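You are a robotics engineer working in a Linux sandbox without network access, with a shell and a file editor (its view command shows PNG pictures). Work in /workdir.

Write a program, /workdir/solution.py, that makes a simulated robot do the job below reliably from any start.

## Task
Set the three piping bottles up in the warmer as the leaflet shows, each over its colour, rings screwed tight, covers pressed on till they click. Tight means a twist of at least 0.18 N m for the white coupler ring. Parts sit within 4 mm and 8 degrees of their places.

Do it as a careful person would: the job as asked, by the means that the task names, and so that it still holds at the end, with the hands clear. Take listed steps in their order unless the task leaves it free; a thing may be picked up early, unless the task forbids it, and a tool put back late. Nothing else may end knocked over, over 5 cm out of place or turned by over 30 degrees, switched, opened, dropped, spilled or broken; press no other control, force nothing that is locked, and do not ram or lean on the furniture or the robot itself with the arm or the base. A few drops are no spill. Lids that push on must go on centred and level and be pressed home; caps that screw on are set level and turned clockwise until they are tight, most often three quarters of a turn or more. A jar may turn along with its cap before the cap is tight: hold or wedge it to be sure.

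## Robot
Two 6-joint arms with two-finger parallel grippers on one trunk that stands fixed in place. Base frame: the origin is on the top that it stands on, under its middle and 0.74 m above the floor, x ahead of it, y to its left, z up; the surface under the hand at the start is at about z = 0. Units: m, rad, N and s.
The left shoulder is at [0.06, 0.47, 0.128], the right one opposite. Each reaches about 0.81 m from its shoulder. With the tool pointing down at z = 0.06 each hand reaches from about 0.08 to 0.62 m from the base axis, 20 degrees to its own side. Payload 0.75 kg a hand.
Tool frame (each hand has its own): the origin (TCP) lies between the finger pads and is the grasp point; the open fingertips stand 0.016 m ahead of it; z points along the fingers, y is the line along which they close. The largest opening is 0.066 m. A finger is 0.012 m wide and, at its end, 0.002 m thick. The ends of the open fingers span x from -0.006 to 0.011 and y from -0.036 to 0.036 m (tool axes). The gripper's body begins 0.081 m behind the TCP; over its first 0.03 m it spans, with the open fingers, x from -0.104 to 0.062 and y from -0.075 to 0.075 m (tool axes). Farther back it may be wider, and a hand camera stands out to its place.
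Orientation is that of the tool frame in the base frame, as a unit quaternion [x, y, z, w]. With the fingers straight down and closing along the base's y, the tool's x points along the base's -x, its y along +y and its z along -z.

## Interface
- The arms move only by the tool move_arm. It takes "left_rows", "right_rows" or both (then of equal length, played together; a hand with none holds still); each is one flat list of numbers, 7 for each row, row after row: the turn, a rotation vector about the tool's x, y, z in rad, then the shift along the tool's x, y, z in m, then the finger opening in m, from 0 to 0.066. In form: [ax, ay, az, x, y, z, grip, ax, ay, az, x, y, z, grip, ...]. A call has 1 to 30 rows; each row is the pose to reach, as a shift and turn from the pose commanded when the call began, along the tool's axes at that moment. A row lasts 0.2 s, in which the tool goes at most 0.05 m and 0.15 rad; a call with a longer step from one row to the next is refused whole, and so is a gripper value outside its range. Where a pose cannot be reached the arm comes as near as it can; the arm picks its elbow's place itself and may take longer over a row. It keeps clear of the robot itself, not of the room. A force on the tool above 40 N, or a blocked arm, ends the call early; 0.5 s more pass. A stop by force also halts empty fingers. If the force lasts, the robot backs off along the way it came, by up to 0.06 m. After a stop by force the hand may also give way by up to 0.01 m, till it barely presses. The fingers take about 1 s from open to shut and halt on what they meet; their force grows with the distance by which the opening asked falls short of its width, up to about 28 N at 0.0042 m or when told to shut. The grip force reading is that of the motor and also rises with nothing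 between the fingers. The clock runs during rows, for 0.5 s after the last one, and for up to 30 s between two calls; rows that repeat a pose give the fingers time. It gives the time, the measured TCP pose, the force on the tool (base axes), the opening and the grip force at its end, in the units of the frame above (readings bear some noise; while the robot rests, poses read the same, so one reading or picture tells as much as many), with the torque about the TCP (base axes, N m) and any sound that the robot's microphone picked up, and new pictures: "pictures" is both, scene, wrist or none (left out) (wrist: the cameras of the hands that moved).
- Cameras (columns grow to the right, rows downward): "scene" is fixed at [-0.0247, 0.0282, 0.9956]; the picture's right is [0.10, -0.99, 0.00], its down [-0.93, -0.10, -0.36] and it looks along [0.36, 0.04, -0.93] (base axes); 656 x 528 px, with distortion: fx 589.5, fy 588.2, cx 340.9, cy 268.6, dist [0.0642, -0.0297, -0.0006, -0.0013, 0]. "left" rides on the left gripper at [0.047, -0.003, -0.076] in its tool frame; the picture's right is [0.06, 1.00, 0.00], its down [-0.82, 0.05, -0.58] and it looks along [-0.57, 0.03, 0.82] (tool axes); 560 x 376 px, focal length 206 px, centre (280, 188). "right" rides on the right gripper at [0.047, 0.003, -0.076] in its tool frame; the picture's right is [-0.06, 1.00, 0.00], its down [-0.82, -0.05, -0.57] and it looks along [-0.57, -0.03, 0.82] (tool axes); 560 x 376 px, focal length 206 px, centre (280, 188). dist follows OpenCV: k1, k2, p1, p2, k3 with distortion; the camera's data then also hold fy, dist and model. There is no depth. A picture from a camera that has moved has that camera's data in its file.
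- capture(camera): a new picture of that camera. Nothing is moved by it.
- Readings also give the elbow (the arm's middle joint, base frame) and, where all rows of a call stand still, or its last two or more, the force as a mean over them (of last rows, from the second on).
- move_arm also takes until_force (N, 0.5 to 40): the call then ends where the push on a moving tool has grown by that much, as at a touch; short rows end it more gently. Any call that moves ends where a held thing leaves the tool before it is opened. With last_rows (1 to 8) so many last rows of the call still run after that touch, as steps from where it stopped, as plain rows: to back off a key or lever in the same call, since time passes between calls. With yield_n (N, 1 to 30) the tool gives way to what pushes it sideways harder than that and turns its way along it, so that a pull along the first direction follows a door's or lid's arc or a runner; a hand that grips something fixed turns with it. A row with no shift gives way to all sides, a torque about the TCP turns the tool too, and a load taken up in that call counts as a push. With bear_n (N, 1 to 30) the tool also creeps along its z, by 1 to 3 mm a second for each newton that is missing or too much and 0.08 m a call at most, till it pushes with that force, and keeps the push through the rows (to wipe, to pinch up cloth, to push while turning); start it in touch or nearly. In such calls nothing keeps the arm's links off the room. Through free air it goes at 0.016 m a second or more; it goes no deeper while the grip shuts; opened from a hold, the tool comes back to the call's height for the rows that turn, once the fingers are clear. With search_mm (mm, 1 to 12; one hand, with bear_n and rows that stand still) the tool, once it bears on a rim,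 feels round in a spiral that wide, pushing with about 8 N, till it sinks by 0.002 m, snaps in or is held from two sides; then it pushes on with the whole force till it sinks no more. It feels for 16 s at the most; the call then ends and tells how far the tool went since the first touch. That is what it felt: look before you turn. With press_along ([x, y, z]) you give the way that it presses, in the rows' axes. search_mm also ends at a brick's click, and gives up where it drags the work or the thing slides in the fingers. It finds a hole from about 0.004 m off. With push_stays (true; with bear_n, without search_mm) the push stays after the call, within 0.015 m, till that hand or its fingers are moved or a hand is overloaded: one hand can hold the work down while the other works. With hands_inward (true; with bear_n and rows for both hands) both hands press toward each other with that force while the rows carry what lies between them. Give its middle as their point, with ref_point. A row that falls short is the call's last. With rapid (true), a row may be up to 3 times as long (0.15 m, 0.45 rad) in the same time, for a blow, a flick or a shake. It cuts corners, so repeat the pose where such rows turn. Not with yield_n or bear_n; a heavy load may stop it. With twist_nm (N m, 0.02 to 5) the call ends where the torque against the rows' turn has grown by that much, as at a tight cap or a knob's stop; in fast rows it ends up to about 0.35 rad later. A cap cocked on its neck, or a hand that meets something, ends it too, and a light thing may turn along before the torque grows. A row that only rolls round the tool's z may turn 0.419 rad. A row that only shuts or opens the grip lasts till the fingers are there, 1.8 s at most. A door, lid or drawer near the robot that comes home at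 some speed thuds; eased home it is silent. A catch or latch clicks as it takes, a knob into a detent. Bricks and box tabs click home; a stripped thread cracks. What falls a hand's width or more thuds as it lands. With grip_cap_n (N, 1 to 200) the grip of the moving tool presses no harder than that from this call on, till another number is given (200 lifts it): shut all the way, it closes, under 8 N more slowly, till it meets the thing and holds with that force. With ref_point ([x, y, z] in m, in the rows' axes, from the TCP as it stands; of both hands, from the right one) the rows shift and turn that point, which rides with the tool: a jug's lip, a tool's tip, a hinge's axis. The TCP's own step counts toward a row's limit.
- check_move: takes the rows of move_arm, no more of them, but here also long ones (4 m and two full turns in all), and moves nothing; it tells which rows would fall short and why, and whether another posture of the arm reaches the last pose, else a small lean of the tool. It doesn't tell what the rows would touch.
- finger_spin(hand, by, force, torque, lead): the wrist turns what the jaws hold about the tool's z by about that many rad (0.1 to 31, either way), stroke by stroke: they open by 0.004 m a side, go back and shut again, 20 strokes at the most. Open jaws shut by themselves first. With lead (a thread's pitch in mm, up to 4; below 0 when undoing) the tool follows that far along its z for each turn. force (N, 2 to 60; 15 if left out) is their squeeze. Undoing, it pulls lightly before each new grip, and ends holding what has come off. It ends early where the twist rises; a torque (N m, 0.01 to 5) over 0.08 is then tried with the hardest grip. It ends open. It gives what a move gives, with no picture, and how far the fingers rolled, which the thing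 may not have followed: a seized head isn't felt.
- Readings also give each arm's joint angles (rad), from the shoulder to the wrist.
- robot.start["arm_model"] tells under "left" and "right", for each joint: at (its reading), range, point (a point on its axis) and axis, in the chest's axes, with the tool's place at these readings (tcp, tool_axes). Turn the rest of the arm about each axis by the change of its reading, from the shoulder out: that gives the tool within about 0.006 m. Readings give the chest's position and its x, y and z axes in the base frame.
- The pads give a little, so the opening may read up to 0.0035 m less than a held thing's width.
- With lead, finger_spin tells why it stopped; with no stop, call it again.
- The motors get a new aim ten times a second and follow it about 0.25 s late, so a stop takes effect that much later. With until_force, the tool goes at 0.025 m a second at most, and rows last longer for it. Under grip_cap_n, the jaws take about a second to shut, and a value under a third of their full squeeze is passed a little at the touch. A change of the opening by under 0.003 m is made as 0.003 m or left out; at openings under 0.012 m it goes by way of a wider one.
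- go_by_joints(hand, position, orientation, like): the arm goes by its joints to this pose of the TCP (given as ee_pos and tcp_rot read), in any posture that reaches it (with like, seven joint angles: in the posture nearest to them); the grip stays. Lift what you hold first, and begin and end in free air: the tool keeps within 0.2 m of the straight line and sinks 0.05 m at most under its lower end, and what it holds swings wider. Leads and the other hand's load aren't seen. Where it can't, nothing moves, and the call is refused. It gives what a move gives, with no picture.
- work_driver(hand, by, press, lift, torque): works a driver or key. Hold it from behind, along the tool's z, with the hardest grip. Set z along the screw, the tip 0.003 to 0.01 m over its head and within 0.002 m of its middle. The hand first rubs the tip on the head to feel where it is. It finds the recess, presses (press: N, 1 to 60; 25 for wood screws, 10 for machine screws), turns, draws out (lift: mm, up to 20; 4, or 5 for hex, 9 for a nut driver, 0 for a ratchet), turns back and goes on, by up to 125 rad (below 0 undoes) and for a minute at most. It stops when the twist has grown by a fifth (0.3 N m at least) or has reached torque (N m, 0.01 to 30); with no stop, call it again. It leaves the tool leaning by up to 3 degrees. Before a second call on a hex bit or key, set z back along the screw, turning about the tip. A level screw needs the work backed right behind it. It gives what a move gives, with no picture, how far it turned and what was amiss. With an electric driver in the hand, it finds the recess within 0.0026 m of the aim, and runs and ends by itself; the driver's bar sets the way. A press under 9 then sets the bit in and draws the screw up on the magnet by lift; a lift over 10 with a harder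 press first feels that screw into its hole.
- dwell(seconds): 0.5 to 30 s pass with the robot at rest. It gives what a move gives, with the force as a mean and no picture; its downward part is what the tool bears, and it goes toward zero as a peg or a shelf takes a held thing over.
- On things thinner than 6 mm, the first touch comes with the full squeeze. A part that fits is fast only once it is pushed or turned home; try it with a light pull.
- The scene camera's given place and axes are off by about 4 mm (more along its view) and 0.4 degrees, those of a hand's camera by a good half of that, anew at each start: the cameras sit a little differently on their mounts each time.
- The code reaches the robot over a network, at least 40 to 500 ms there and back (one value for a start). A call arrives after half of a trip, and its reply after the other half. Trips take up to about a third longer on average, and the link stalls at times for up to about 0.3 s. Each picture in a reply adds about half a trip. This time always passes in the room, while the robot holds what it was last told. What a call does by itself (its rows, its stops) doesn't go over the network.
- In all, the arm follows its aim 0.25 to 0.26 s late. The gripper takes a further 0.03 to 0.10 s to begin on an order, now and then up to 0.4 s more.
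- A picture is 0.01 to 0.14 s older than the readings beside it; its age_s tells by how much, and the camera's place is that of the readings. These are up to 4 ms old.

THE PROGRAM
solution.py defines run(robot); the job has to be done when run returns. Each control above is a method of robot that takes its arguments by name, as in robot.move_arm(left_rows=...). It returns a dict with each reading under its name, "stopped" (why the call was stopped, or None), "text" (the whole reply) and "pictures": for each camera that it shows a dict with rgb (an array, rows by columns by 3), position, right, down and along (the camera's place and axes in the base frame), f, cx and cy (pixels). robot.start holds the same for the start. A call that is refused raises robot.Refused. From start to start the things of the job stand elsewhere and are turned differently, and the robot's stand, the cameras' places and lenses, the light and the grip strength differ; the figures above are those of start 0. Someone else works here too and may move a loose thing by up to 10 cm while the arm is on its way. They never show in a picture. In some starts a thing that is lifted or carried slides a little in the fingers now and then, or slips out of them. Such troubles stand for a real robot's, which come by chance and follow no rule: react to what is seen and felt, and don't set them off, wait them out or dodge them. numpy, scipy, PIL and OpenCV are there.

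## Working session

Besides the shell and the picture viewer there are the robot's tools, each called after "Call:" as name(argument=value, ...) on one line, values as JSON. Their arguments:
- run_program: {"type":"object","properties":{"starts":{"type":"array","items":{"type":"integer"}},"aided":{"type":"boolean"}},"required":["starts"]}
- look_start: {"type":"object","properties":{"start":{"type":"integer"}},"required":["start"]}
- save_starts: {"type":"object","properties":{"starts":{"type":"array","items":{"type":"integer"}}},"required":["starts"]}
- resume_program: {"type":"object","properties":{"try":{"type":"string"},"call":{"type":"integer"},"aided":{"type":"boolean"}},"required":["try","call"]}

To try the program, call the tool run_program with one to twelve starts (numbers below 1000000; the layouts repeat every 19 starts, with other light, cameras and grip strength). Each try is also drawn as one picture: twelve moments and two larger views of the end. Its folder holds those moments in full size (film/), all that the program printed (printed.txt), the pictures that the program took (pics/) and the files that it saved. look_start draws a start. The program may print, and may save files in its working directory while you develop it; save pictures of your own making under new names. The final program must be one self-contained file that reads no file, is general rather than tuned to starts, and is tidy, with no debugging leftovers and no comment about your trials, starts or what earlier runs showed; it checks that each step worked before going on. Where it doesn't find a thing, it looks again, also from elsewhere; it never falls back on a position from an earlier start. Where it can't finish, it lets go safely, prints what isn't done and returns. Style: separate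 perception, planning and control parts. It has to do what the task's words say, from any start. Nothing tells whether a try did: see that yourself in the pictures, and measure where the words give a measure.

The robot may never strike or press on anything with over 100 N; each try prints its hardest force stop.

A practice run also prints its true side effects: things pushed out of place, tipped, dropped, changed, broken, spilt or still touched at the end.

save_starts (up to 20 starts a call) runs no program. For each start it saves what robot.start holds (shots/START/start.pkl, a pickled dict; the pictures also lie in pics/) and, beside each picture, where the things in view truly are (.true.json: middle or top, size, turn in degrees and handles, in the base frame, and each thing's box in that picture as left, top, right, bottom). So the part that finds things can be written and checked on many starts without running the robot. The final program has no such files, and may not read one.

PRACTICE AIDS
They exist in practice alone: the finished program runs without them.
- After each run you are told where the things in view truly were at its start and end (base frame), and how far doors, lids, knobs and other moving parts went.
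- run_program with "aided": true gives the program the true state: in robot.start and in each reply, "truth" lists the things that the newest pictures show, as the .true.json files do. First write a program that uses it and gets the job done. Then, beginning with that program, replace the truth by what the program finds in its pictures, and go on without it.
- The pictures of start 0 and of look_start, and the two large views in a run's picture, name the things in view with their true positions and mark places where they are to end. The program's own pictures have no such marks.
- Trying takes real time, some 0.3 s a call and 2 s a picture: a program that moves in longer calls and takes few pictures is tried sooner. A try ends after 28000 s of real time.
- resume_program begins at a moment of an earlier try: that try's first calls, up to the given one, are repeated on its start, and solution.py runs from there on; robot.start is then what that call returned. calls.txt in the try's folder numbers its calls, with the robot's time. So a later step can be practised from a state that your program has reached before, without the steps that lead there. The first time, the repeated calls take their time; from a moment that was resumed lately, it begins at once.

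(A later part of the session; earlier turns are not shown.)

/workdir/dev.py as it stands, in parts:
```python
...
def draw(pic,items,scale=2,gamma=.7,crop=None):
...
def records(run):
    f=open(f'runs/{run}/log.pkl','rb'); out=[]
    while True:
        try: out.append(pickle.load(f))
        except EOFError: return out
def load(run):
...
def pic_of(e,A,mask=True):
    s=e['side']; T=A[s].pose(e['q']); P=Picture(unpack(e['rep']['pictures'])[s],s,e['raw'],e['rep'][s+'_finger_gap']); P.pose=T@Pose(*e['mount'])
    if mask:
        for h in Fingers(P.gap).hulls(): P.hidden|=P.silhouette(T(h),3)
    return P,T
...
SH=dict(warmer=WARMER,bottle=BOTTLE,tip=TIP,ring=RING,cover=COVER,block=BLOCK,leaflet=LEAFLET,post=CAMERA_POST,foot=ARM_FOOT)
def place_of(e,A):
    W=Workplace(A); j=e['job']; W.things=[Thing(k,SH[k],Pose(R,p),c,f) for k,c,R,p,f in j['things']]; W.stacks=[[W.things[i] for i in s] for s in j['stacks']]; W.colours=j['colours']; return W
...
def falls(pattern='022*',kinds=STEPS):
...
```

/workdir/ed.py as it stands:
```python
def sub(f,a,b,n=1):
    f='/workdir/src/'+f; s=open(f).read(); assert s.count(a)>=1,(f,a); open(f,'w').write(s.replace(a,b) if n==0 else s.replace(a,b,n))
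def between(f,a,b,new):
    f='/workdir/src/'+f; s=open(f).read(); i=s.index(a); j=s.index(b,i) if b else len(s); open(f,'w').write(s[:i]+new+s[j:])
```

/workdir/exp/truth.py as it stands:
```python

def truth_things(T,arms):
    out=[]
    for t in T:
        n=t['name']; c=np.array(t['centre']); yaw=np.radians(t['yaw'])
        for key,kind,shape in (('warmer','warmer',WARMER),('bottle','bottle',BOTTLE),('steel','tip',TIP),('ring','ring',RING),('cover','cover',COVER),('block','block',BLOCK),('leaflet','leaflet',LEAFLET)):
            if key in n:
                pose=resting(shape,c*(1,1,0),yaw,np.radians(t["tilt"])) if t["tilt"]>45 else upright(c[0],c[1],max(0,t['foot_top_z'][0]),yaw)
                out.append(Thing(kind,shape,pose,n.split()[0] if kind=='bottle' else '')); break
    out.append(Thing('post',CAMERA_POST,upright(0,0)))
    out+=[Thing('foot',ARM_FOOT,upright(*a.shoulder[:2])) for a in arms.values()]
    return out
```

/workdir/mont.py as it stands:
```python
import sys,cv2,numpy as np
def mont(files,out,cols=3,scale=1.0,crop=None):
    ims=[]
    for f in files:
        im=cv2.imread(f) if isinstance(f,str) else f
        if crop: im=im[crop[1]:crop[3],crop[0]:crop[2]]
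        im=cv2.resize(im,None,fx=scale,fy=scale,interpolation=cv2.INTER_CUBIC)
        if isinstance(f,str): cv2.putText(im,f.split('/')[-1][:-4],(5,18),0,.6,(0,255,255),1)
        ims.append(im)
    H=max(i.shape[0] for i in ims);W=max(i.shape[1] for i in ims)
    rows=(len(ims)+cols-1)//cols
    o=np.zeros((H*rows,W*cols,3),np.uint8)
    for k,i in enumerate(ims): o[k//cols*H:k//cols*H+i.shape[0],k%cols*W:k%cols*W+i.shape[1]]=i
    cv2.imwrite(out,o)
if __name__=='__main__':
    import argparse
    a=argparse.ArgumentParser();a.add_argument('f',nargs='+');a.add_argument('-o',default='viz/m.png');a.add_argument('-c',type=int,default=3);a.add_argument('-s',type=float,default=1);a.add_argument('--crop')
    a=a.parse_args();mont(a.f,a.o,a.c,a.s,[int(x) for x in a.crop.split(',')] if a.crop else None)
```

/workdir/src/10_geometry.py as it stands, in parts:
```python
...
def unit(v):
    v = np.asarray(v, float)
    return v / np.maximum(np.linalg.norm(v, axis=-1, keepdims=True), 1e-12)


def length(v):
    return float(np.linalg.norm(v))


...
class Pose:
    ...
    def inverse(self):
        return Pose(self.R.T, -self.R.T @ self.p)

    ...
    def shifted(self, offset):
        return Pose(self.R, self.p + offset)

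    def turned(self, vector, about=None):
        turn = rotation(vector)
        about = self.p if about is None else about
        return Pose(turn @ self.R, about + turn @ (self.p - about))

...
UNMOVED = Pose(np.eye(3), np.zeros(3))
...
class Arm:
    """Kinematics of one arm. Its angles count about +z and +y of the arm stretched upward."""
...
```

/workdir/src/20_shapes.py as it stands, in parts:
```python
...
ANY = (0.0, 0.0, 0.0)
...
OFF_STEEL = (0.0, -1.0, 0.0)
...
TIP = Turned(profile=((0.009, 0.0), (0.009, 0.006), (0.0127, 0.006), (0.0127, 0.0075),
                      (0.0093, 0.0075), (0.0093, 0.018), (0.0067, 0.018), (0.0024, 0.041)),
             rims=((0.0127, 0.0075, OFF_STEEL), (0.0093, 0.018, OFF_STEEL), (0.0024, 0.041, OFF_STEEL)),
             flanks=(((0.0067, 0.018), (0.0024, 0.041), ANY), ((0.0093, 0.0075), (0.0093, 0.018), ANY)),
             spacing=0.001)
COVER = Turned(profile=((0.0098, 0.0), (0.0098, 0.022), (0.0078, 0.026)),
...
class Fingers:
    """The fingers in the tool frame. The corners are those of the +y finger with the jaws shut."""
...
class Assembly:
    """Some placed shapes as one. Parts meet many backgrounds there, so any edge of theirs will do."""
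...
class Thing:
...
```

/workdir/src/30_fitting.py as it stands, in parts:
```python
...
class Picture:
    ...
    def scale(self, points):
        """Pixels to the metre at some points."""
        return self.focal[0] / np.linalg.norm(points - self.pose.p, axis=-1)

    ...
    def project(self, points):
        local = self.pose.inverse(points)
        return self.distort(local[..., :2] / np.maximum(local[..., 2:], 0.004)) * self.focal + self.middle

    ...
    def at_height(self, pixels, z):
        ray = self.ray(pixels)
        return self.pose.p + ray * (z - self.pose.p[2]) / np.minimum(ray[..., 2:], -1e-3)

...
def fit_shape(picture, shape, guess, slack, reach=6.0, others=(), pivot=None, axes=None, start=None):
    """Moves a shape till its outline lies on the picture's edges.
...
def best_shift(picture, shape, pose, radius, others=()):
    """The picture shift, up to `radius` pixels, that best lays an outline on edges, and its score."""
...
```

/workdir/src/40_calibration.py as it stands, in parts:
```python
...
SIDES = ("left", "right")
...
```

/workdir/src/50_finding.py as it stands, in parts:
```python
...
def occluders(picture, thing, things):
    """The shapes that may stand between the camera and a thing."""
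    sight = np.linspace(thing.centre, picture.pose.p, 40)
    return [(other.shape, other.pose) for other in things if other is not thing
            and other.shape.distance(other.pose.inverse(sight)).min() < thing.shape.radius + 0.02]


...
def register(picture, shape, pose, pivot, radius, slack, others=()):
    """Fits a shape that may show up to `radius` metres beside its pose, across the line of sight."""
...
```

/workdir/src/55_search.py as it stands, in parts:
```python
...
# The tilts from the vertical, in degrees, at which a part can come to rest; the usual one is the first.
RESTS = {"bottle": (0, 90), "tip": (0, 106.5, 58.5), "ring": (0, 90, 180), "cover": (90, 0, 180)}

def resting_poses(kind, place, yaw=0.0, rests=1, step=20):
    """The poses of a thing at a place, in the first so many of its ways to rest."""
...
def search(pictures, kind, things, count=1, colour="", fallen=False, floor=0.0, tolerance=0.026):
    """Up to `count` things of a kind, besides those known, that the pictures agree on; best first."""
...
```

View /workdir/viz/m.png

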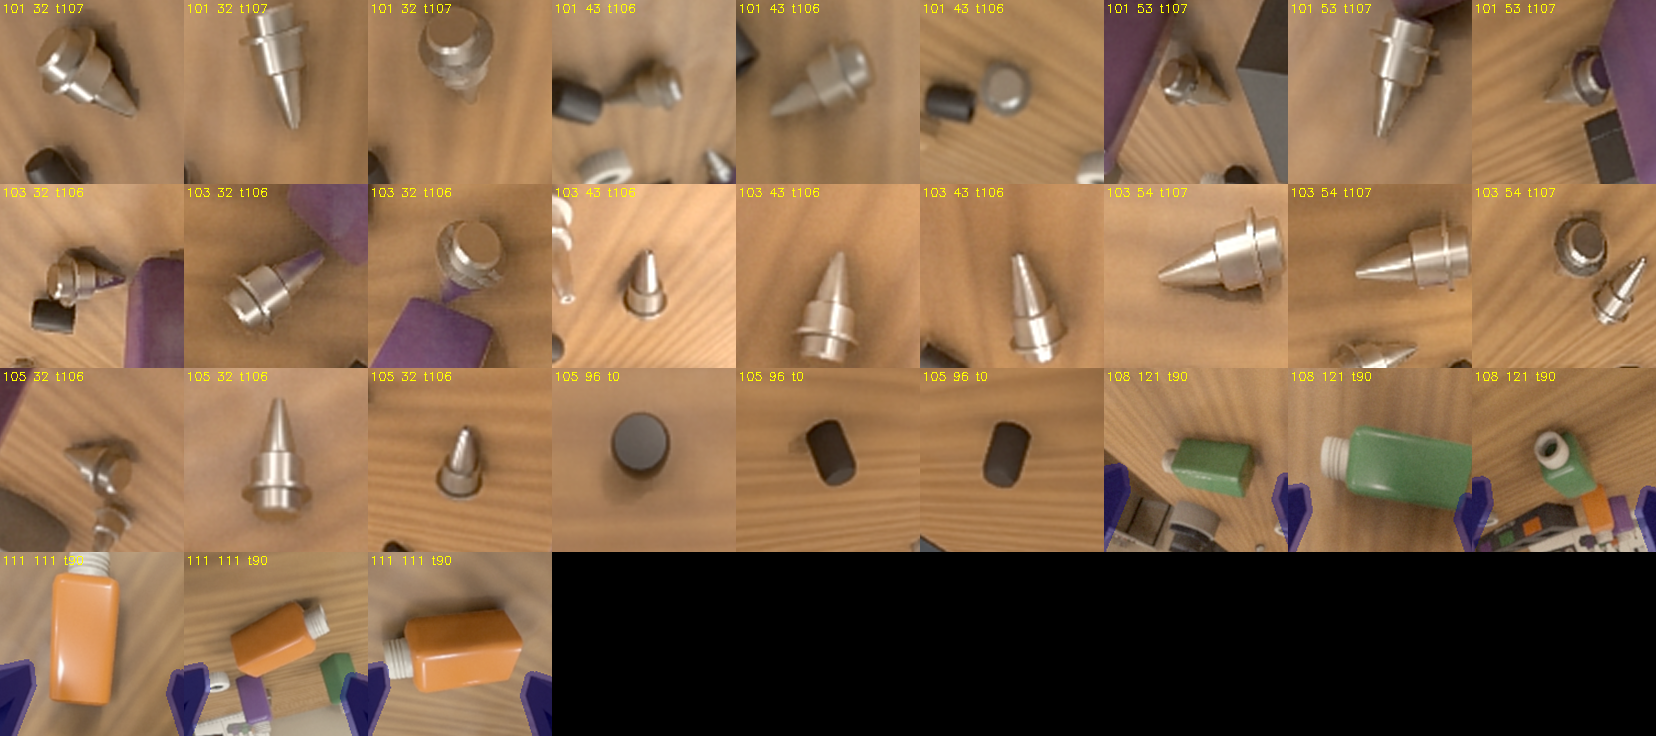

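```bash
cd /workdir && cat t_f.py; python3 - <<'E'
from ed import *
sub('55_search.py','"tip": (0, 106.5, 58.5)','"tip": (0, 106.5)')
sub('20_shapes.py','''             rims=((0.0127, 0.0075, OFF_STEEL), (0.0093, 0.018, OFF_STEEL), (0.0024, 0.041, OFF_STEEL)),
             flanks=(((0.0067, 0.018), (0.0024, 0.041), ANY), ((0.0093, 0.0075), (0.0093, 0.018), ANY)),''',
'''             rims=((0.0127, 0.0075, OFF_STEEL), (0.0093, 0.018, OFF_STEEL), (0.0024, 0.041, OFF_STEEL)),
             flanks=(((0.0067, 0.018), (0.0024, 0.041), ANY), ((0.0093, 0.0075), (0.0093, 0.018), ANY),
                     ((0.009, 0.001), (0.009, 0.006), ANY)),''')
E
cat > t_a.py <<'E'
from dev import *
def plain(shape): return Assembly([(shape,UNMOVED)],UNMOVED)
def identify(pictures,part,place,things,mode):
    shape=plain(part.shape) if mode else part.shape
    guesses=[]
    for picture in pictures:
        options=resting_poses(part.kind,place,rests=3)
        others=occluders(picture,part,things); radius=0.02*picture.scale(place)
        ranked=sorted(((*best_shift(picture,shape,pose,radius,others),pose) for pose in options),key=lambda r:-r[1])
        for shift,_,pose in ranked[:4]:
            centre=pose(Z*part.shape.height/2)
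            pose=pose.shifted(picture.at_height(picture.project(centre)+shift,centre[2])-centre)
            guesses.append(fit_shape(picture,shape,pose,(0.004,0.004,0.001,0.008,0.008,0.15),reach=5,others=others,pivot=pose(Z*part.shape.height/2)).pose)
    if part.kind in('ring','cover'): guesses+=[pose.turned(pose.R[:,1]*np.pi,pose(Z*part.shape.height/2)) for pose in guesses]
    res=[]
    for pose in guesses:
        c=pose(Z*part.shape.height/2)
        fits=[register(P,shape,pose,c,0.003,(0.002,0.002,0.002,0.01,0.01,0.05),occluders(P,part,things)) for P in pictures]
        n=np.array([f.count for f in fits])**.5+1e-9
        res.append((float(np.dot([f.score for f in fits],n)/n.sum()),pose))
    res.sort(key=lambda r:-r[0])
    return res
rng=np.random.default_rng(0)
for F in falls(kinds=sys.argv[2:]):
    t=F['t']; kind=F['kind']; sh=SH[kind]; floor=.046 if t['centre'][2]>.05 else .014 if t['centre'][2]==.027 else 0
    place=F['c']*(1,1,0)+np.r_[rng.normal(size=2)*.006,floor]
    part=Thing(kind,sh,resting_poses(kind,place)[0],F['colour']); t0=time.time()
    res=identify(F['pics'],part,place,F['W'].things,int(sys.argv[1])); s,pose=res[0]
    rival=next((r[0] for r in res if r[1].R[:,2]@pose.R[:,2]<.8),0)
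    ax=pose.R[:,2]
    print(F['run'][9:],F['n'],kind,'t',t['tilt'],'y',t['yaw'],'| %.2f rival %.2f'%(s,rival),'t%.0f y%.0f'%(np.degrees(np.arccos(ax[2])),np.degrees(np.arctan2(ax[1],ax[0]))),((pose(Z*sh.height/2)-F['c'])*1e3).round(),'%.0fs'%(time.time()-t0),flush=True)
E
nproc; (python3 t_a.py 1 tip > /tmp/a1 &  python3 t_a.py 0 tip > /tmp/a0; wait); paste /tmp/a1 <(cut -d'|' -f2 /tmp/a0)
```

```text
from dev import *
def rep(found,T,kind):
    s=''
    for f in found:
        t=min([t for t in T if t.kind==kind and t.colour==f.colour],key=lambda t:length(t.centre-f.centre)); per={'bottle':90,'cover':180,'warmer':180,'block':180}.get(kind,360)
        ang=lambda p: np.arctan2(p.R[1,2],p.R[0,2]) if kind=='cover' else p.yaw
        s+=' %.0fmm%s%s'%(length((f.centre-t.centre)[:2])*1e3,'' if kind in('tip','ring') else '/%.0f'%wrap(np.degrees(ang(f.pose)-ang(t.pose)),per),f.debug[:1] if length((f.centre-t.centre)[:2])<.02 else f.debug)
    return kind[:4]+s.replace('np.float32','').replace('np.float64','').replace('((','(').replace('),)',')')+' | '
mode=sys.argv[1]
for run in RUNS[int(sys.argv[2])::2]:
    cal,scene,pics,T=survey(run,final=False); t0=time.time()
    V={'all':[scene]+pics[:6],'scene':[scene],'wrist':pics[:6]}[mode]
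    K=truth_things([],cal.arms); line=''
    for kind in('leaflet','warmer'):
        f=search(V,kind,K,tolerance=.05); line+=rep(f,T,kind); K+=f
    W=K[-1]; cal.warmer=W.pose
    for P in pics[:6]: cal.see_warmer(P,[],35)
    cal.solve(); W.pose=cal.warmer
    for P in pics: cal.place(P)
    for c in COLOURS: f=search(V,'bottle',K,colour=c,tolerance=.04); line+=rep(f,T,'bottle')[4:-3]; K+=f
    for P in pics[6:]: cal.place(P); cal.see_warmer(P,K[-3:],25); cal.solve()
    W.pose=cal.warmer
    for P in pics: cal.place(P)
    if mode!='scene': V=V+pics[6:]
    r=read_labels(V,W,K); line+=' L%s %s '%(read_labels.debug,r and (''.join(c[0] for c in r[1]),round(wrap(r[0].yaw-[t for t in T if t.kind=='warmer'][0].pose.yaw),2)))
    for kind in('block','ring','cover','tip'):
        f=search(V,kind,K,1 if kind=='block' else 4); line+=rep(f,T,kind); K+=f[:3]
    print(run[-2:],line.replace('np.float32','').replace('np.float64',''),'%.0fs'%(time.time()-t0),flush=True)
2
101 32 tip t 107 y 24.0 | 0.64 rival 0.40 t107 y-73 [ 3.  4. -0.] 2s	 0.50 rival 0.27 t106 y-76 [ 5.  8. -1.] 3s
101 43 tip t 106 y 121.0 | 0.59 rival 0.39 t107 y21 [ 4. -3. -0.] 2s	 0.47 rival 0.27 t107 y26 [ 5. -1. -1.] 2s
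101 53 tip t 107 y 24.0 | 0.66 rival 0.55 t106 y-75 [ 5.  6. -1.] 2s	 0.51 rival 0.33 t106 y-64 [-0.  5. -1.] 2s
103 32 tip t 106 y -139.0 | 0.62 rival 0.51 t106 y-43 [-0.  1. -1.] 2s	 0.56 rival 0.36 t107 y-51 [-2. -1. -1.] 2s
103 43 tip t 106 y 23.0 | 0.69 rival 0.54 t106 y-76 [-5. 10. -0.] 2s	 0.49 rival 0.32 t106 y-65 [-8. 10. -0.] 2s
103 54 tip t 107 y 23.0 | 0.70 rival 0.45 t106 y-73 [-2.  7. -0.] 2s	 0.56 rival 0.34 t106 y-73 [-2.  7. -1.] 2s
105 32 tip t 106 y -94.0 | 0.64 rival 0.48 t106 y150 [ 1. -0. -1.] 2s	 0.40 rival 0.34 t107 y143 [ 2. -3. -1.] 2s
105 42 tip t 106 y -65.0 | 0.71 rival 0.42 t107 y19 [-1.  0. -0.] 2s	 0.58 rival 0.25 t107 y19 [-1.  0. -0.] 2s
105 53 tip t 106 y -14.0 | 0.64 rival 0.46 t106 y-100 [ 0.  5. -0.] 2s	 0.47 rival 0.30 t107 y-111 [ 5. 13. -1.] 2s
108 31 tip t 107 y -9.0 | 0.70 rival 0.62 t106 y-96 [ 5. -1. -1.] 2s	 0.47 rival 0.30 t107 y-98 [ 5. -2. -1.] 2s
108 41 tip t 107 y -9.0 | 0.71 rival 0.56 t107 y-96 [ 5. -1. -1.] 2s	 0.44 rival 0.38 t107 y-104 [ 6.  5. -0.] 2s
108 51 tip t 107 y 90.0 | 0.62 rival 0.51 t106 y-135 [ 8. -9. -1.] 2s	 0.40 rival 0.30 t106 y-128 [ 1.  0. -1.] 2s
111 34 tip t 106 y 124.0 | 0.74 rival 0.50 t107 y29 [-8.  3. -1.] 2s	 0.60 rival 0.32 t107 y29 [-7.  4. -1.] 2s
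111 44 tip t 106 y -37.0 | 0.69 rival 0.39 t107 y-1 [-8.  2. -1.] 2s	 0.54 rival 0.29 t107 y-2 [-8.  2. -1.] 2s
95 32 tip t 0 y 100.0 | 0.73 rival 0.38 t0 y-129 [ 1. -2. -0.] 2s	 0.62 rival 0.30 t0 y164 [ 0. -4. -0.] 2s
95 42 tip t 106 y 120.0 | 0.65 rival 0.41 t107 y-180 [-0. -1. -1.] 2s	 0.36 rival 0.31 t107 y178 [-0. -1. -1.] 2s
95 52 tip t 106 y -150.0 | 0.68 rival 0.54 t107 y-78 [-2. -4. -2.] 3s	 0.44 rival 0.37 t107 y-82 [-2. -6. -1.] 2s
97 47 tip t 106 y -142.0 | 0.56 rival 0.41 t106 y141 [-1.  3. -1.] 3s	 0.35 rival 0.31 t107 y151 [ 6. -2. -1.] 2s
99 32 tip t 106 y 93.0 | 0.63 rival 0.51 t107 y179 [ 9. -1. -1.] 3s	 0.42 rival 0.34 t107 y179 [ 8. -1. -1.] 2s
99 43 tip t 0 y -162.0 | 0.79 rival 0.54 t0 y171 [ 1. -2.  0.] 3s	 0.65 rival 0.46 t0 y-17 [-1. -0.  0.] 2s
99 53 tip t 106 y 106.0 | 0.68 rival 0.54 t106 y-119 [-4. -2. -1.] 2s	 0.45 rival 0.36 t106 y-119 [ 3. 10. -1.] 2s
```

```bash
cd /workdir && cat >> t_a.py <<'E'
    for P in F['pics']:
        b=kind=='bottle'; f=register(P,plain(sh),pose,pose(Z*sh.height/2),0.003,(0.002,0.002,0.002,0.01,0.01,0.05))
        im=draw(P,[(sh,f.pose)],scale=.8 if b else 1.6,crop=(P.project(F['c']),84 if b else 42)); cv2.putText(im,'%s %d %.2f'%(F['run'][9:],F['n'],f.score),(2,12),0,.4,(0,255,255),1); ims.append(im)
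mont(ims,'viz/m.png',12)
E
sed -i 's/^rng=np.random.default_rng(0)/rng=np.random.default_rng(0); ims=[]/' t_a.py; (python3 t_a.py 1 ring cover bottle > /tmp/b1 & python3 t_a.py 0 ring cover bottle > /tmp/b0; wait);  paste /tmp/b1 <(cut -d'|' -f2 /tmp/b0) | sed 's/rival //g; s/ [0-9]*s//g' | grep -v "cover t 90\|bottle t 0" ; python3 t_a.py 1 tip >/dev/null
```

```text
101 63 ring t 0 y 138.0 | 0.94 0.60 t0 y88 [ 4. -1. -0.]	 0.93 0.57 t0 y22 [ 4. -0. -0.]
101 73 ring t 180 y -84.0 | 0.90 0.76 t180 y-137 [ 3. -2. -0.]	 0.81 0.65 t180 y-93 [ 3. -2. -0.]
101 85 ring t 90 y 114.0 | 0.81 0.71 t91 y-155 [ 4. -2.  1.]	 0.65 0.57 t90 y-155 [ 3.  3. -1.]
103 65 ring t 180 y -35.0 | 0.90 0.77 t180 y-137 [ 2. -1. -0.]	 0.76 0.66 t180 y-171 [ 2. -1. -0.]
103 75 ring t 22 y 60.0 | 0.58 0.44 t0 y111 [ 1.  1. -6.]	 0.52 0.38 t0 y141 [-1.  3. -6.]
103 85 ring t 0 y -25.0 | 0.94 0.62 t0 y-68 [1. 3. 0.]	 0.90 0.55 t0 y31 [ 1.  3. -0.]
105 63 ring t 0 y 94.0 | 0.94 0.60 t0 y55 [-1. -1. -0.]	 0.89 0.52 t0 y111 [-1. -1. -0.]
105 73 ring t 0 y 26.0 | 0.92 0.61 t0 y-26 [ 1. -5. -1.]	 0.92 0.56 t0 y136 [-2. -2. -0.]
105 83 ring t 180 y 79.0 | 0.93 0.77 t180 y-91 [-1. -1.  0.]	 0.79 0.63 t180 y108 [-1. -1. -0.]
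105 96 cover t 0 y -68.0 | 0.93 0.84 t0 y-14 [-5. -1.  1.]	 0.81 0.75 t180 y-152 [-3. -1. -1.]
108 61 ring t 180 y 96.0 | 0.89 0.72 t180 y-118 [ 7. -6.  0.]	 0.77 0.65 t180 y-13 [ 7. -6. -0.]
108 72 ring t 90 y -169.0 | 0.89 0.86 t90 y-80 [  1. -10.  -1.]	 0.72 0.65 t90 y-80 [  2. -10.  -1.]
108 82 ring t 180 y 64.0 | 0.91 0.79 t180 y-62 [ 2. -9. -1.]	 0.80 0.72 t180 y106 [ 1. -9. -1.]
108 121 bottle t 90 y -96.0 | 0.79 0.63 t91 y174 [11. -4. -1.]	 0.74 0.61 t91 y174 [11. -4. -1.]
111 54 ring t 0 y -162.0 | 0.92 0.59 t0 y-25 [-4.  2.  0.]	 0.91 0.53 t0 y-34 [-8.  3. -0.]
111 64 ring t 0 y -133.0 | 0.93 0.59 t0 y7 [-12.   3.  -0.]	 0.87 0.52 t0 y-155 [-11.   3.  -0.]
111 75 ring t 0 y -103.0 | 0.93 0.60 t0 y-19 [-9.  3. -0.]	 0.92 0.53 t0 y-34 [-9.  4. -0.]
111 111 bottle t 90 y -152.0 | 0.73 0.62 t90 y119 [-10.   6.  -0.]	 0.69 0.62 t89 y118 [-9.  0. -2.]
95 63 ring t 0 y -109.0 | 0.92 0.57 t0 y74 [-2. -4. -0.]	 0.84 0.49 t0 y-151 [-1. -2. -1.]
95 74 ring t 180 y -103.0 | 0.93 0.80 t180 y122 [-3. -2.  1.]	 0.80 0.70 t180 y117 [-3. -1.  1.]
95 85 ring t 0 y -108.0 | 0.91 0.56 t0 y-66 [-2.  0. -0.]	 0.85 0.49 t0 y-177 [-2.  1. -0.]
95 125 bottle t 90 y -48.0 | 0.79 0.56 t90 y-138 [0. 0. 2.]	 0.74 0.55 t90 y-138 [1. 0. 2.]
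97 60 ring t 90 y -25.0 | 0.87 0.75 t90 y-117 [-0. -1. -2.]	 0.61 0.53 t90 y-115 [-1. -2. -0.]
97 71 ring t 90 y 46.0 | 0.81 0.71 t90 y136 [-2. -2.  1.]	 0.65 0.55 t90 y131 [ 2.  2. -1.]
97 84 ring t 0 y -118.0 | 0.92 0.59 t0 y-3 [-1. -1. -0.]	 0.86 0.49 t0 y4 [-1. -1. -1.]
97 122 bottle t 90 y 16.0 | 0.81 0.57 t90 y14 [ 1. -1.  2.]	 0.77 0.57 t91 y12 [ 1. -1.  2.]
99 64 ring t 0 y -64.0 | 0.93 0.60 t0 y-146 [-3. -2. -1.]	 0.91 0.55 t0 y-166 [-2. -1. -0.]
99 74 ring t 90 y 55.0 | 0.87 0.70 t90 y-35 [-3. -0.  0.]	 0.47 0.46 t90 y-35 [-3. -1. -0.]
99 85 ring t 0 y 11.0 | 0.94 0.64 t0 y11 [-2.  2.  0.]	 0.84 0.48 t0 y10 [-3.  1. -0.]
99 107 bottle t 90 y -96.0 | 0.80 0.46 t90 y-3 [-1. -1.  1.]	 0.76 0.51 t90 y-3 [-1. -1.  1.]
```

View /workdir/viz/m.png

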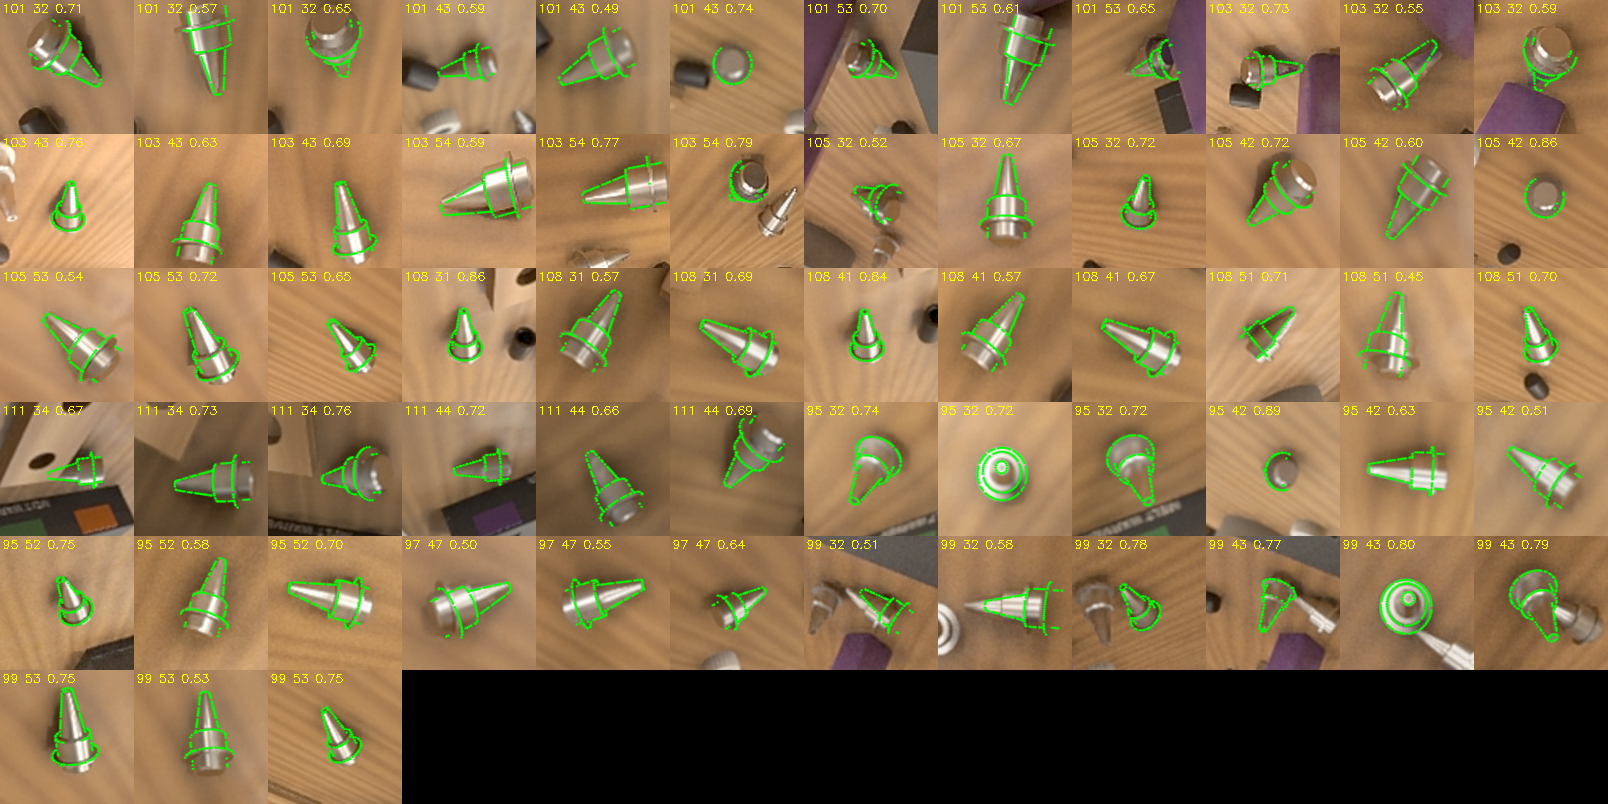

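```bash
cd /workdir && python3 - <<'E'
from ed import *
sub('20_shapes.py','''             rims=((0.0127, 0.0075, OFF_STEEL), (0.0093, 0.018, OFF_STEEL), (0.0024, 0.041, OFF_STEEL)),''',
'''             rims=((0.0127, 0.0075, OFF_STEEL), (0.0093, 0.018, OFF_STEEL), (0.0024, 0.041, OFF_STEEL),
                   (0.009, 0.001, ANY)),''')
E
python3 t_a.py 1 tip | sed 's/rival //g; s/ [0-9]*s$//g' | cut -d' ' -f1,2,9- | paste - - ; python3 - <<'E'
import re,glob,collections,numpy as np
S=collections.defaultdict(list)
for f in glob.glob('/workdir/runs/02[012]*/log.txt'):
    kind=None;prev=''
    for l in open(f):
        m=re.match(r'   fit recognised (?:\w+ )?(\w+) ([\d.]+)',l)
        if m: kind=m.group(1); S['rec',kind].append(float(m.group(2)))
        m=re.match(r'   fit (?:\w+ )?(bottle|tip|ring|cover) ([\d.]+)',l)
        if m and not re.search('snug|free|recog',l): S['close',kind].append(float(m.group(2)))
        m=re.match(r'   fit held near ([\d.]+)',l)
        if m: S['held1' if 'pick_up' in prev else 'held',kind].append(float(m.group(1)))
        m=re.match(r'   fit (snug|assembly|stack) (?:\w+ )?([a-z]+ )?([\d.]+)',l)
        if m: S[m.group(1),kind].append(float(m.group(3)))
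        if l[0].isdigit(): prev=l
for k in sorted(S,key=str): print(k,len(S[k]),np.percentile(S[k],[0,1,5,50]).round(2))
E
```

```text
101 32 0.57 0.40 t106 y-64 [ 5.  4. -0.]	101 43 0.58 0.42 t106 y27 [ 4. -1. -0.]
101 53 0.63 0.55 t106 y-76 [ 5.  7. -0.]	103 32 0.62 0.49 t107 y-46 [-2.  3. -1.]
103 43 0.70 0.49 t107 y-73 [-6. 12. -0.]	103 54 0.71 0.45 t106 y-77 [-3.  8. -0.]
105 32 0.70 0.44 t107 y148 [-1. -2. -1.]	105 42 0.70 0.40 t106 y20 [-1. -1. -0.]
105 53 0.63 0.52 t107 y-100 [ 2.  7. -0.]	108 31 0.70 0.49 t107 y-96 [ 5. -1. -1.]
108 41 0.71 0.48 t107 y-97 [ 6.  1. -1.]	108 51 0.62 0.45 t106 y-136 [ 9. -9. -0.]
111 34 0.74 0.42 t106 y28 [-8.  3. -0.]	111 44 0.69 0.39 t107 y-2 [-8.  2. -1.]
95 32 0.73 0.38 t0 y139 [ 0. -4. -1.]	95 42 0.65 0.40 t107 y177 [-1. -1. -1.]
95 52 0.67 0.50 t107 y-77 [-2. -5. -1.]	97 47 0.57 0.44 t106 y141 [-1.  3. -1.]
99 32 0.63 0.49 t106 y175 [ 0. -2. -1.]	99 43 0.74 0.53 t0 y-31 [-1. -0.  1.]
99 53 0.66 0.48 t107 y-119 [-4. -2. -1.]	
('assembly', 'bottle') 352 [0.54 0.63 0.72 0.84]
('assembly', 'cover') 547 [0.44 0.56 0.61 0.75]
('assembly', 'ring') 841 [0.46 0.55 0.61 0.72]
('assembly', 'tip') 339 [0.54 0.59 0.63 0.79]
('close', 'bottle') 228 [0.56 0.62 0.64 0.74]
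('close', 'cover') 251 [0.63 0.7  0.77 0.85]
('close', 'ring') 263 [0.68 0.7  0.76 0.89]
('close', 'tip') 270 [0.52 0.53 0.56 0.69]
('held', 'bottle') 295 [0.53 0.58 0.61 0.69]
('held', 'cover') 286 [0.62 0.68 0.78 0.94]
('held', 'ring') 304 [0.3  0.56 0.64 0.79]
('held', 'tip') 288 [0.6  0.67 0.74 0.84]
('held1', 'bottle') 73 [0.51 0.52 0.54 0.64]
('held1', 'cover') 80 [0.53 0.56 0.62 0.76]
('held1', 'ring') 82 [0.52 0.53 0.63 0.75]
('held1', 'tip') 85 [0.36 0.5  0.58 0.74]
('rec', 'bottle') 76 [0.7  0.72 0.72 0.79]
('rec', 'cover') 100 [0.74 0.75 0.78 0.88]
('rec', 'ring') 84 [0.04 0.08 0.79 0.91]
('rec', 'tip') 91 [0.02 0.02 0.19 0.65]
('snug', 'bottle') 57 [0.72 0.73 0.75 0.81]
('snug', 'cover') 109 [0.64 0.72 0.75 0.85]
('snug', 'ring') 108 [0.71 0.72 0.78 0.86]
('snug', 'tip') 56 [0.57 0.6  0.68 0.78]
('stack', 'cover') 432 [0.27 0.57 0.62 0.78]
('stack', 'ring') 733 [0.46 0.52 0.62 0.74]
('stack', 'tip') 283 [0.5  0.57 0.62 0.77]
```

```bash
cd /workdir && sed -n '/^283 /,/^290 /p' runs/021_start94/log.txt | cut -c1-190; sed -n '/^281 /,/^286 /p' runs/021_start90/log.txt | cut -c1-190;  sed -n '/^72 /,/^77 /p' runs/021_start88/log.txt | cut -c1-190; python3 -c "
from dev import *
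ims=[]
for run,ns in (('021_start94',(284,285)),('021_start88',(73,74,75))):
    L,A=load(run)
    for n in ns:
        e=L[n]
        if not e['rep']['pictures']: continue
        P,T=pic_of(e,A); W=place_of(e,A); P.pose=Pose(*e['job']['hands'][e['side']][4])@P.pose
        ims.append(draw(P,[(Assembly([(t.shape,t.pose) for t in [W.warmer,*W.seated]],UNMOVED),UNMOVED)] if '94' in run else [],scale=1))
mont(ims,'viz/m.png',3)"
```

```text
283 descend<lower<insert r t=766 [303.7 123.  145.5] F [0.0, -2.7, 1.0] Tz 0.07 gap 0.0186   | cover [321 123 136] y-166.0 t1
   fit assembly 0.61 n=491 [0.3 0.5 0.2] [ 0.1  0.4 -0.6]
   fit stack 0.67 n=208 [-0.1 -0.1  0.1] [ 0.   0.2 -0. ]
   fit held near 0.99 n=57 [-0.1 -0.  -0. ] [ 0.1 -0.1  0. ]
   at -0.002 [0.7 0.8 3. ] [ 0.3 -0.4  0. ]
284 grip<release<put_in r t=768 [302.9 122.3 143.1] F [0.5, -1.6, 1.1] Tz 0.01 gap 0.0355   
285 glide<rise<release r t=769 [303.  122.9 203.1] F [-0.1, 1.2, -3.1] Tz 0.13 gap 0.0355   | cover [321 121 133] y-162.0 t0
   fit assembly 0.77 n=23 [ 0.5 -0.1 -1.4] [-0.   0.1  0. ]
   fit assembly 0.77 n=23 [ 0.5 -0.1 -1.4] [-0.   0.1  0. ]
SETBACK the warmer is not to be seen where it was
286 grip<free_hands<work r t=770 [302.9 122.7 205.1] F [0.5, 0.2, -2.7] Tz 0.16 gap 0.0517   
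287 park<go<approach r t=776 [ 162.6 -734.   264.5] F [2.4, -4.7, 1.0] Tz -0.06 gap 0.0517   
288 go<approach<set_again l t=780 [319.4 124.2 192.6] F [-4.6, 5.7, -2.2] Tz -0.01 gap 0.0399   | cover [321 121 133] y-162.0 t0
   fit assembly 0.90 n=429 [-0.7 -0.8  1.6] [ 0.7 -0.7 -0.2]
289 descend<set_again<advance l t=783 [311.8 122.8 176.4] F [-0.4, 0.1, 1.6] Tz -0.03 gap 0.0399   | cover [321 121 133] y-162.0 t0
   fit assembly 0.86 n=550 [ 0.   0.7 -0.5] [ 0.6 -0.3 -0. ]
   fit snug cover 0.83 n=93 [ 0.2 -0.1 -0.2] [-0.3 -0.2 -0. ]
   fit free cover 0.82 n=92 [ 0.2 -0.2 -0.4] [-0.3 -0.3 -0. ]
290 glide<rise<set_again l t=784 [311.4 122.6 208.2] F [1.2, -1.3, -3.5] Tz 0.01 gap 0.0399   
281 descend<close_in<take r t=849 [ 198.  -399.7   37.6] F [1.5, -0.1, 2.3] Tz -0.04 gap 0.0403   | cover [ 199 -405   10] y-110.0 t90
   fit cover 0.93 n=92 [-0.2  0.2  0.4] [-0.   0.  -0.4]
   miss [-9.2 -1.3 18.4]
282 descend<close_in<take r t=851 [ 198.7 -400.5   16.8] F [0.6, 0.0, 3.1] Tz -0.09 gap 0.0403   | cover [ 199 -405   10] y-110.0 t90
   fit cover 0.92 n=96 [-0.3  0.1  1. ] [ 0.  -0.  -0.2]
   miss [-0.5 -0.1 -1. ]
283 grip<pick_up<take r t=853 [ 198.5 -400.6   16.5] F [-0.1, -0.2, 3.0] Tz 0.05 gap 0.0183   
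284 glide<rise<pick_up r t=855 [ 196.3 -401.5   72.2] F [0.8, 0.1, -3.8] Tz 0.05 gap 0.0183   | cover [ 196 -405   66] y150.0 t90
   fit held near 0.96 n=44 [0.2 0.2 0.9] [-0.   0.   0.1]
   hold vs plan [-0.4 -0.1 -1.9] [ 0.1 -0.4  0.3]
SETBACK the cover cannot be set down as it is held
285 grip<free_hands<work l t=856 [161.8 732.7 265.1] F [0.6, 1.6, 0.1] Tz -0.01 gap 0.0159   
286 grip<free_hands<work r t=858 [ 196.8 -400.7   72.8] F [1.0, 0.4, -2.9] Tz 0.0 gap 0.0183   
72 glide<rise<release l t=232 [218.8 238.2 182. ] F [-0.4, -0.7, -2.9] Tz 0.02 gap 0.0355   | tip [217 242 120] y-168.0 t0
   fit assembly 0.81 n=761 [-0.1  0.  -0.5] [ 0.5 -0.1 -0. ]
   fit snug tip 0.73 n=140 [-0.2  0.   0.3] [-0.3  1.2  0. ]
   fit free tip 0.75 n=134 [0.2 0.1 0.9] [-0.2  4.4 -0. ]
PLAN tip [  82.6 -221.2   20.6] left slot 2 cost 1.2 lean 45
73 go<approach<take l t=237 [  86.3 -215.    73.8] F [-1.2, 7.9, 0.6] Tz -0.05 gap 0.0394   | tip [  85 -218   21] y99.0 t0
   fit recognised tip 0.78 n=0 [-4.7  0.9  2.1] [-0.2  0.3 -0. ]
   fit tip 0.76 n=171 [0.2 0.7 0.7] [-0.1  0.1  0. ]
   miss [29.2 -6.8 32.4]
74 descend<close_in<take l t=239 [  79.7 -214.7   54.2] F [0.1, -0.2, 2.3] Tz -0.09 gap 0.0394   | tip [  85 -218   21] y99.0 t0
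   fit tip 0.75 n=161 [-0.1  0.1  1. ] [-0.2  0.4 -0. ]
   miss [16.8 -0.2 15.7]
75 descend<close_in<take l t=241 [  79.9 -214.7   30.5] F [1.1, -0.8, 2.4] Tz -0.08 gap 0.0394   | tip [  85 -218   21] y99.0 t0
   fit tip 0.77 n=162 [-0.2 -0.  -0.4] [-0.1  0.3 -0. ]
   miss [-0.  -0.5 -0.4]
76 grip<pick_up<take l t=242 [  79.1 -213.3   25.9] F [0.6, 0.3, 0.4] Tz -0.02 gap 0.0   
SETBACK the fingers did not take the tip
77 grip<free_hands<work l t=244 [  79.1 -213.3   25.9] F [-1.0, 1.1, 0.7] Tz 0.05 gap 0.016   
```

View /workdir/viz/m.png

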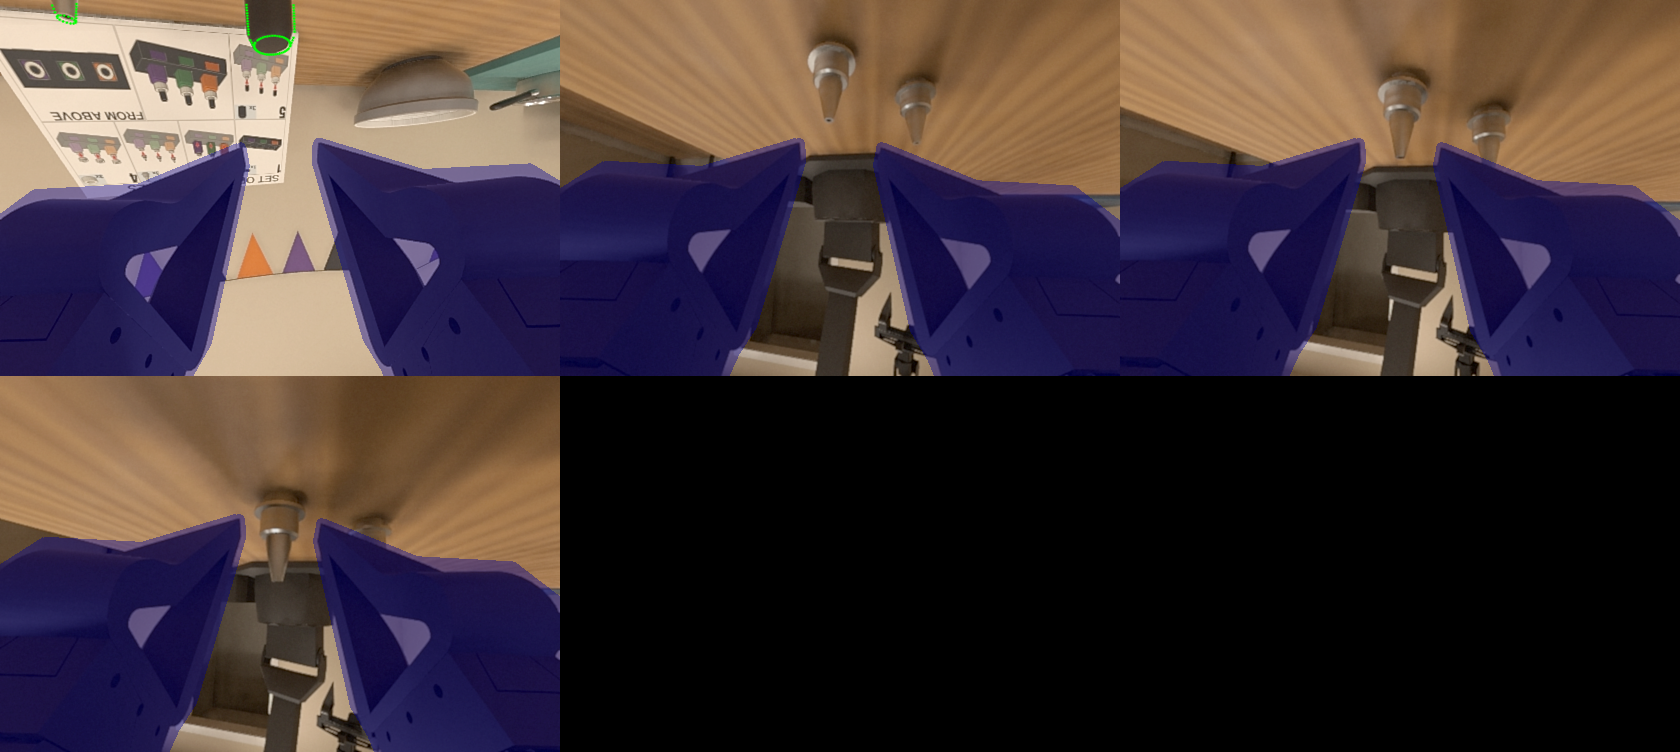

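```bash
cd /workdir && sed -n '/^77 /,/^90 /p' runs/021_start88/log.txt | grep "| tip\|PLAN" | cut -c1-190; cat > t_b.py <<'E'
from dev import *
L,A=load('021_start88'); ims=[]
for n in (73,74,75):
    e=L[n]; P,T=pic_of(e,A); f=[f for f in e['fits'] if f[0]=='tip'][0]; pose=Pose(f[1],f[2]); c=pose(Z*.0205); s=unit(c-P.pose.p)
    print(n,'tool-frame',T.inverse(pose(Z*.019))*1e3,'sight',s,[t['centre'] for t in e['rep']['truth'] if 'steel' in t['name']][:3])
    for d in (-.004,0,.004,.008,.012):
        g=register(P,TIP,pose.shifted(s*d),c+s*d,.002,[.02]*3+[.01,.01,.001]); print('   ',d,'%.2f'%g.score,(g.pose(Z*.0205)-c)@s*1e3,end=';')
    print()
    ims.append(draw(P,[(TIP,pose),(Fingers(P.gap),T)],scale=4,crop=(P.project(c),65)))
mont(ims,'viz/m.png',3)
print(L[75]['command']-L[75]['raw'],L[76]['raw']-L[75]['raw'],(L[75]['command']-L[75]['raw'])*1e3,(L[76]['raw']-L[75]['raw'])*1e3)
E
python3 t_b.py
```

```text
PLAN tip [ 135.2 -256.4   20.5] right slot None cost 0.9 lean 0
85 go<approach<take r t=283 [ 139.6 -261.8   75.8] F [-0.2, 0.3, 2.1] Tz 0.01 gap 0.0399   | tip [ 133 -252   21] y-161.0 t0
86 descend<close_in<take r t=285 [ 132.5 -254.6   53.7] F [-0.3, -0.1, 2.1] Tz 0.07 gap 0.0399   | tip [ 133 -252   21] y-161.0 t0
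87 descend<close_in<take r t=287 [ 131.4 -254.5   29.3] F [0.2, 0.4, 2.4] Tz 0.02 gap 0.0399   | tip [ 133 -252   21] y-161.0 t0
89 glide<rise<pick_up r t=290 [ 131.9 -254.8   83.8] F [0.6, 0.7, -4.4] Tz 0.0 gap 0.0177   | tip [ 133 -252   75] y-158.0 t0
90 go<approach<carry r t=294 [184.4  -8.1  79.9] F [-0.5, 0.4, 2.6] Tz 0.04 gap 0.0177   | tip [186  -7  71] y-97.0 t2
73 tool-frame [30.98 -6.84 42.02] sight [-0.24 -0.76 -0.61] [[0.217, 0.242, 0.12], [0.085, -0.218, 0.021], [0.133, -0.252, 0.021]]
    -0.004 0.76 0.4777520496158935;    0 0.77 0.7639524279241656;    0.004 0.78 0.7925393914617859;    0.008 0.76 0.558128270300712;    0.012 0.76 0.745541503894691;
74 tool-frame [18.54 -0.25 26.  ] sight [-0.21 -0.86 -0.47] [[0.217, 0.242, 0.12], [0.085, -0.218, 0.021], [0.133, -0.252, 0.021]]
    -0.004 0.73 -0.27214687803012644;    0 0.73 -0.2587093333616883;    0.004 0.73 -0.2552416830130997;    0.008 0.73 -0.2451997576063038;    0.012 0.73 -0.2552628473497092;
75 tool-frame [ 2.13 -0.62  9.46] sight [-0.23 -0.93 -0.28] [[0.217, 0.242, 0.12], [0.085, -0.218, 0.021], [0.133, -0.252, 0.021]]
    -0.004 0.72 -0.12018728882651823;    0 0.72 -0.13625390919351804;    0.004 0.72 -0.05790762935923103;    0.008 0.72 -0.09209071861559671;    0.012 0.72 -0.05374028396082714;
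[-0.    0.01  0.02 -0.01 -0.01  0.01] [-0.    0.    0.01  0.   -0.01 -0.01] [ -1.37  11.14  16.38 -12.05  -9.07   8.83] [-2.  2. 10.  0. -9. -5.]
```

View /workdir/viz/m.png

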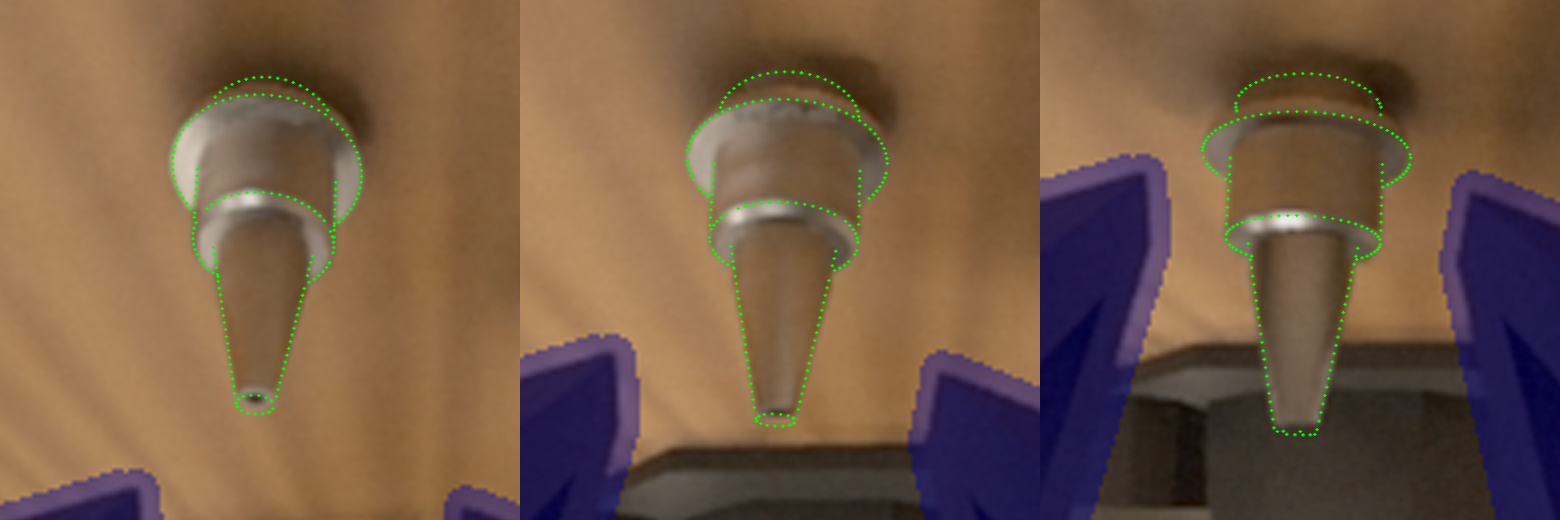

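```bash
cd /workdir && cat > t_b.py <<'E'
from dev import *
L,A=load('021_start88'); last=None
for n in range(72,125):
    t=[(t['centre'],t['tilt'],t['yaw']) for t in L[n]['rep'].get('truth') or [] if 'steel' in t['name'] and length(np.subtract(t['centre'],(.085,-.218,.02)))<.04]
    if t and t!=last: print(n,L[n]['tag'],t); last=t
# drift during grips
D=[]
for f in sorted(glob.glob('runs/02[012]*/log.pkl')):
    run=f.split('/')[1]; prev={}
    for r in records(run):
        if 'start' in r: A={s:Arm(r['start'],s) for s in SIDES}
        if 'n' in r:
            s=r['side']
            if r['tag'].startswith('grip<pick_up'):
                p=prev[s]; d=A[s].pose(r['raw']).p-A[s].pose(p['raw']).p; lead=A[s].pose(p['command']).p-A[s].pose(p['raw']).p
                D.append((d[2]*1e3,length(d[:2])*1e3,lead[2]*1e3,length(A[s].pose(p['raw']).p-A[s].shoulder),np.degrees(np.arcsin(-A[s].pose(p['raw']).R[2,0])),int(run.split('start')[1]),r['n']))
            prev[s]=r
D=np.array(D); print(len(D),np.percentile(D[:,0],[0,1,5,25,50,75,95,100])); print(D[np.argsort(D[:,0])[:12]])
E
python3 t_b.py
```

```text
72 glide<rise<release [([0.085, -0.218, 0.021], 0, 99.0)]
76 grip<pick_up<take [([0.081, -0.235, 0.021], 0, 74.0)]
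112 grip<pick_up<take [([0.082, -0.235, 0.021], 0, 74.0)]
322 [-4.85 -3.51 -2.52 -1.14 -0.66 -0.32  0.2   4.53]
[[ -4.85   2.42  -9.28   0.51   0.4   84.   298.  ]
 [ -4.54   1.55 -12.74   0.69  44.05  88.    76.  ]
 [ -4.28   0.91 -12.22   0.62  10.9   79.   282.  ]
 [ -3.6    0.43 -11.16   0.52 -22.48  80.   290.  ]
 [ -3.18   1.25 -11.2    0.55   0.96  83.   260.  ]
 [ -3.1    0.51 -13.97   0.67  36.4   83.    64.  ]
 [ -3.07   0.83  -9.71   0.49 -25.22  91.   314.  ]
 [ -2.83   1.18 -11.52   0.54  -2.42  81.   194.  ]
 [ -2.8    0.69  -8.93   0.47  -1.4   99.   103.  ]
 [ -2.73   0.97 -11.98   0.61  12.98  84.    89.  ]
 [ -2.66   0.72  -9.53   0.51   0.41  90.   144.  ]
 [ -2.63   0.49  -9.02   0.53   0.43  80.   102.  ]]
```

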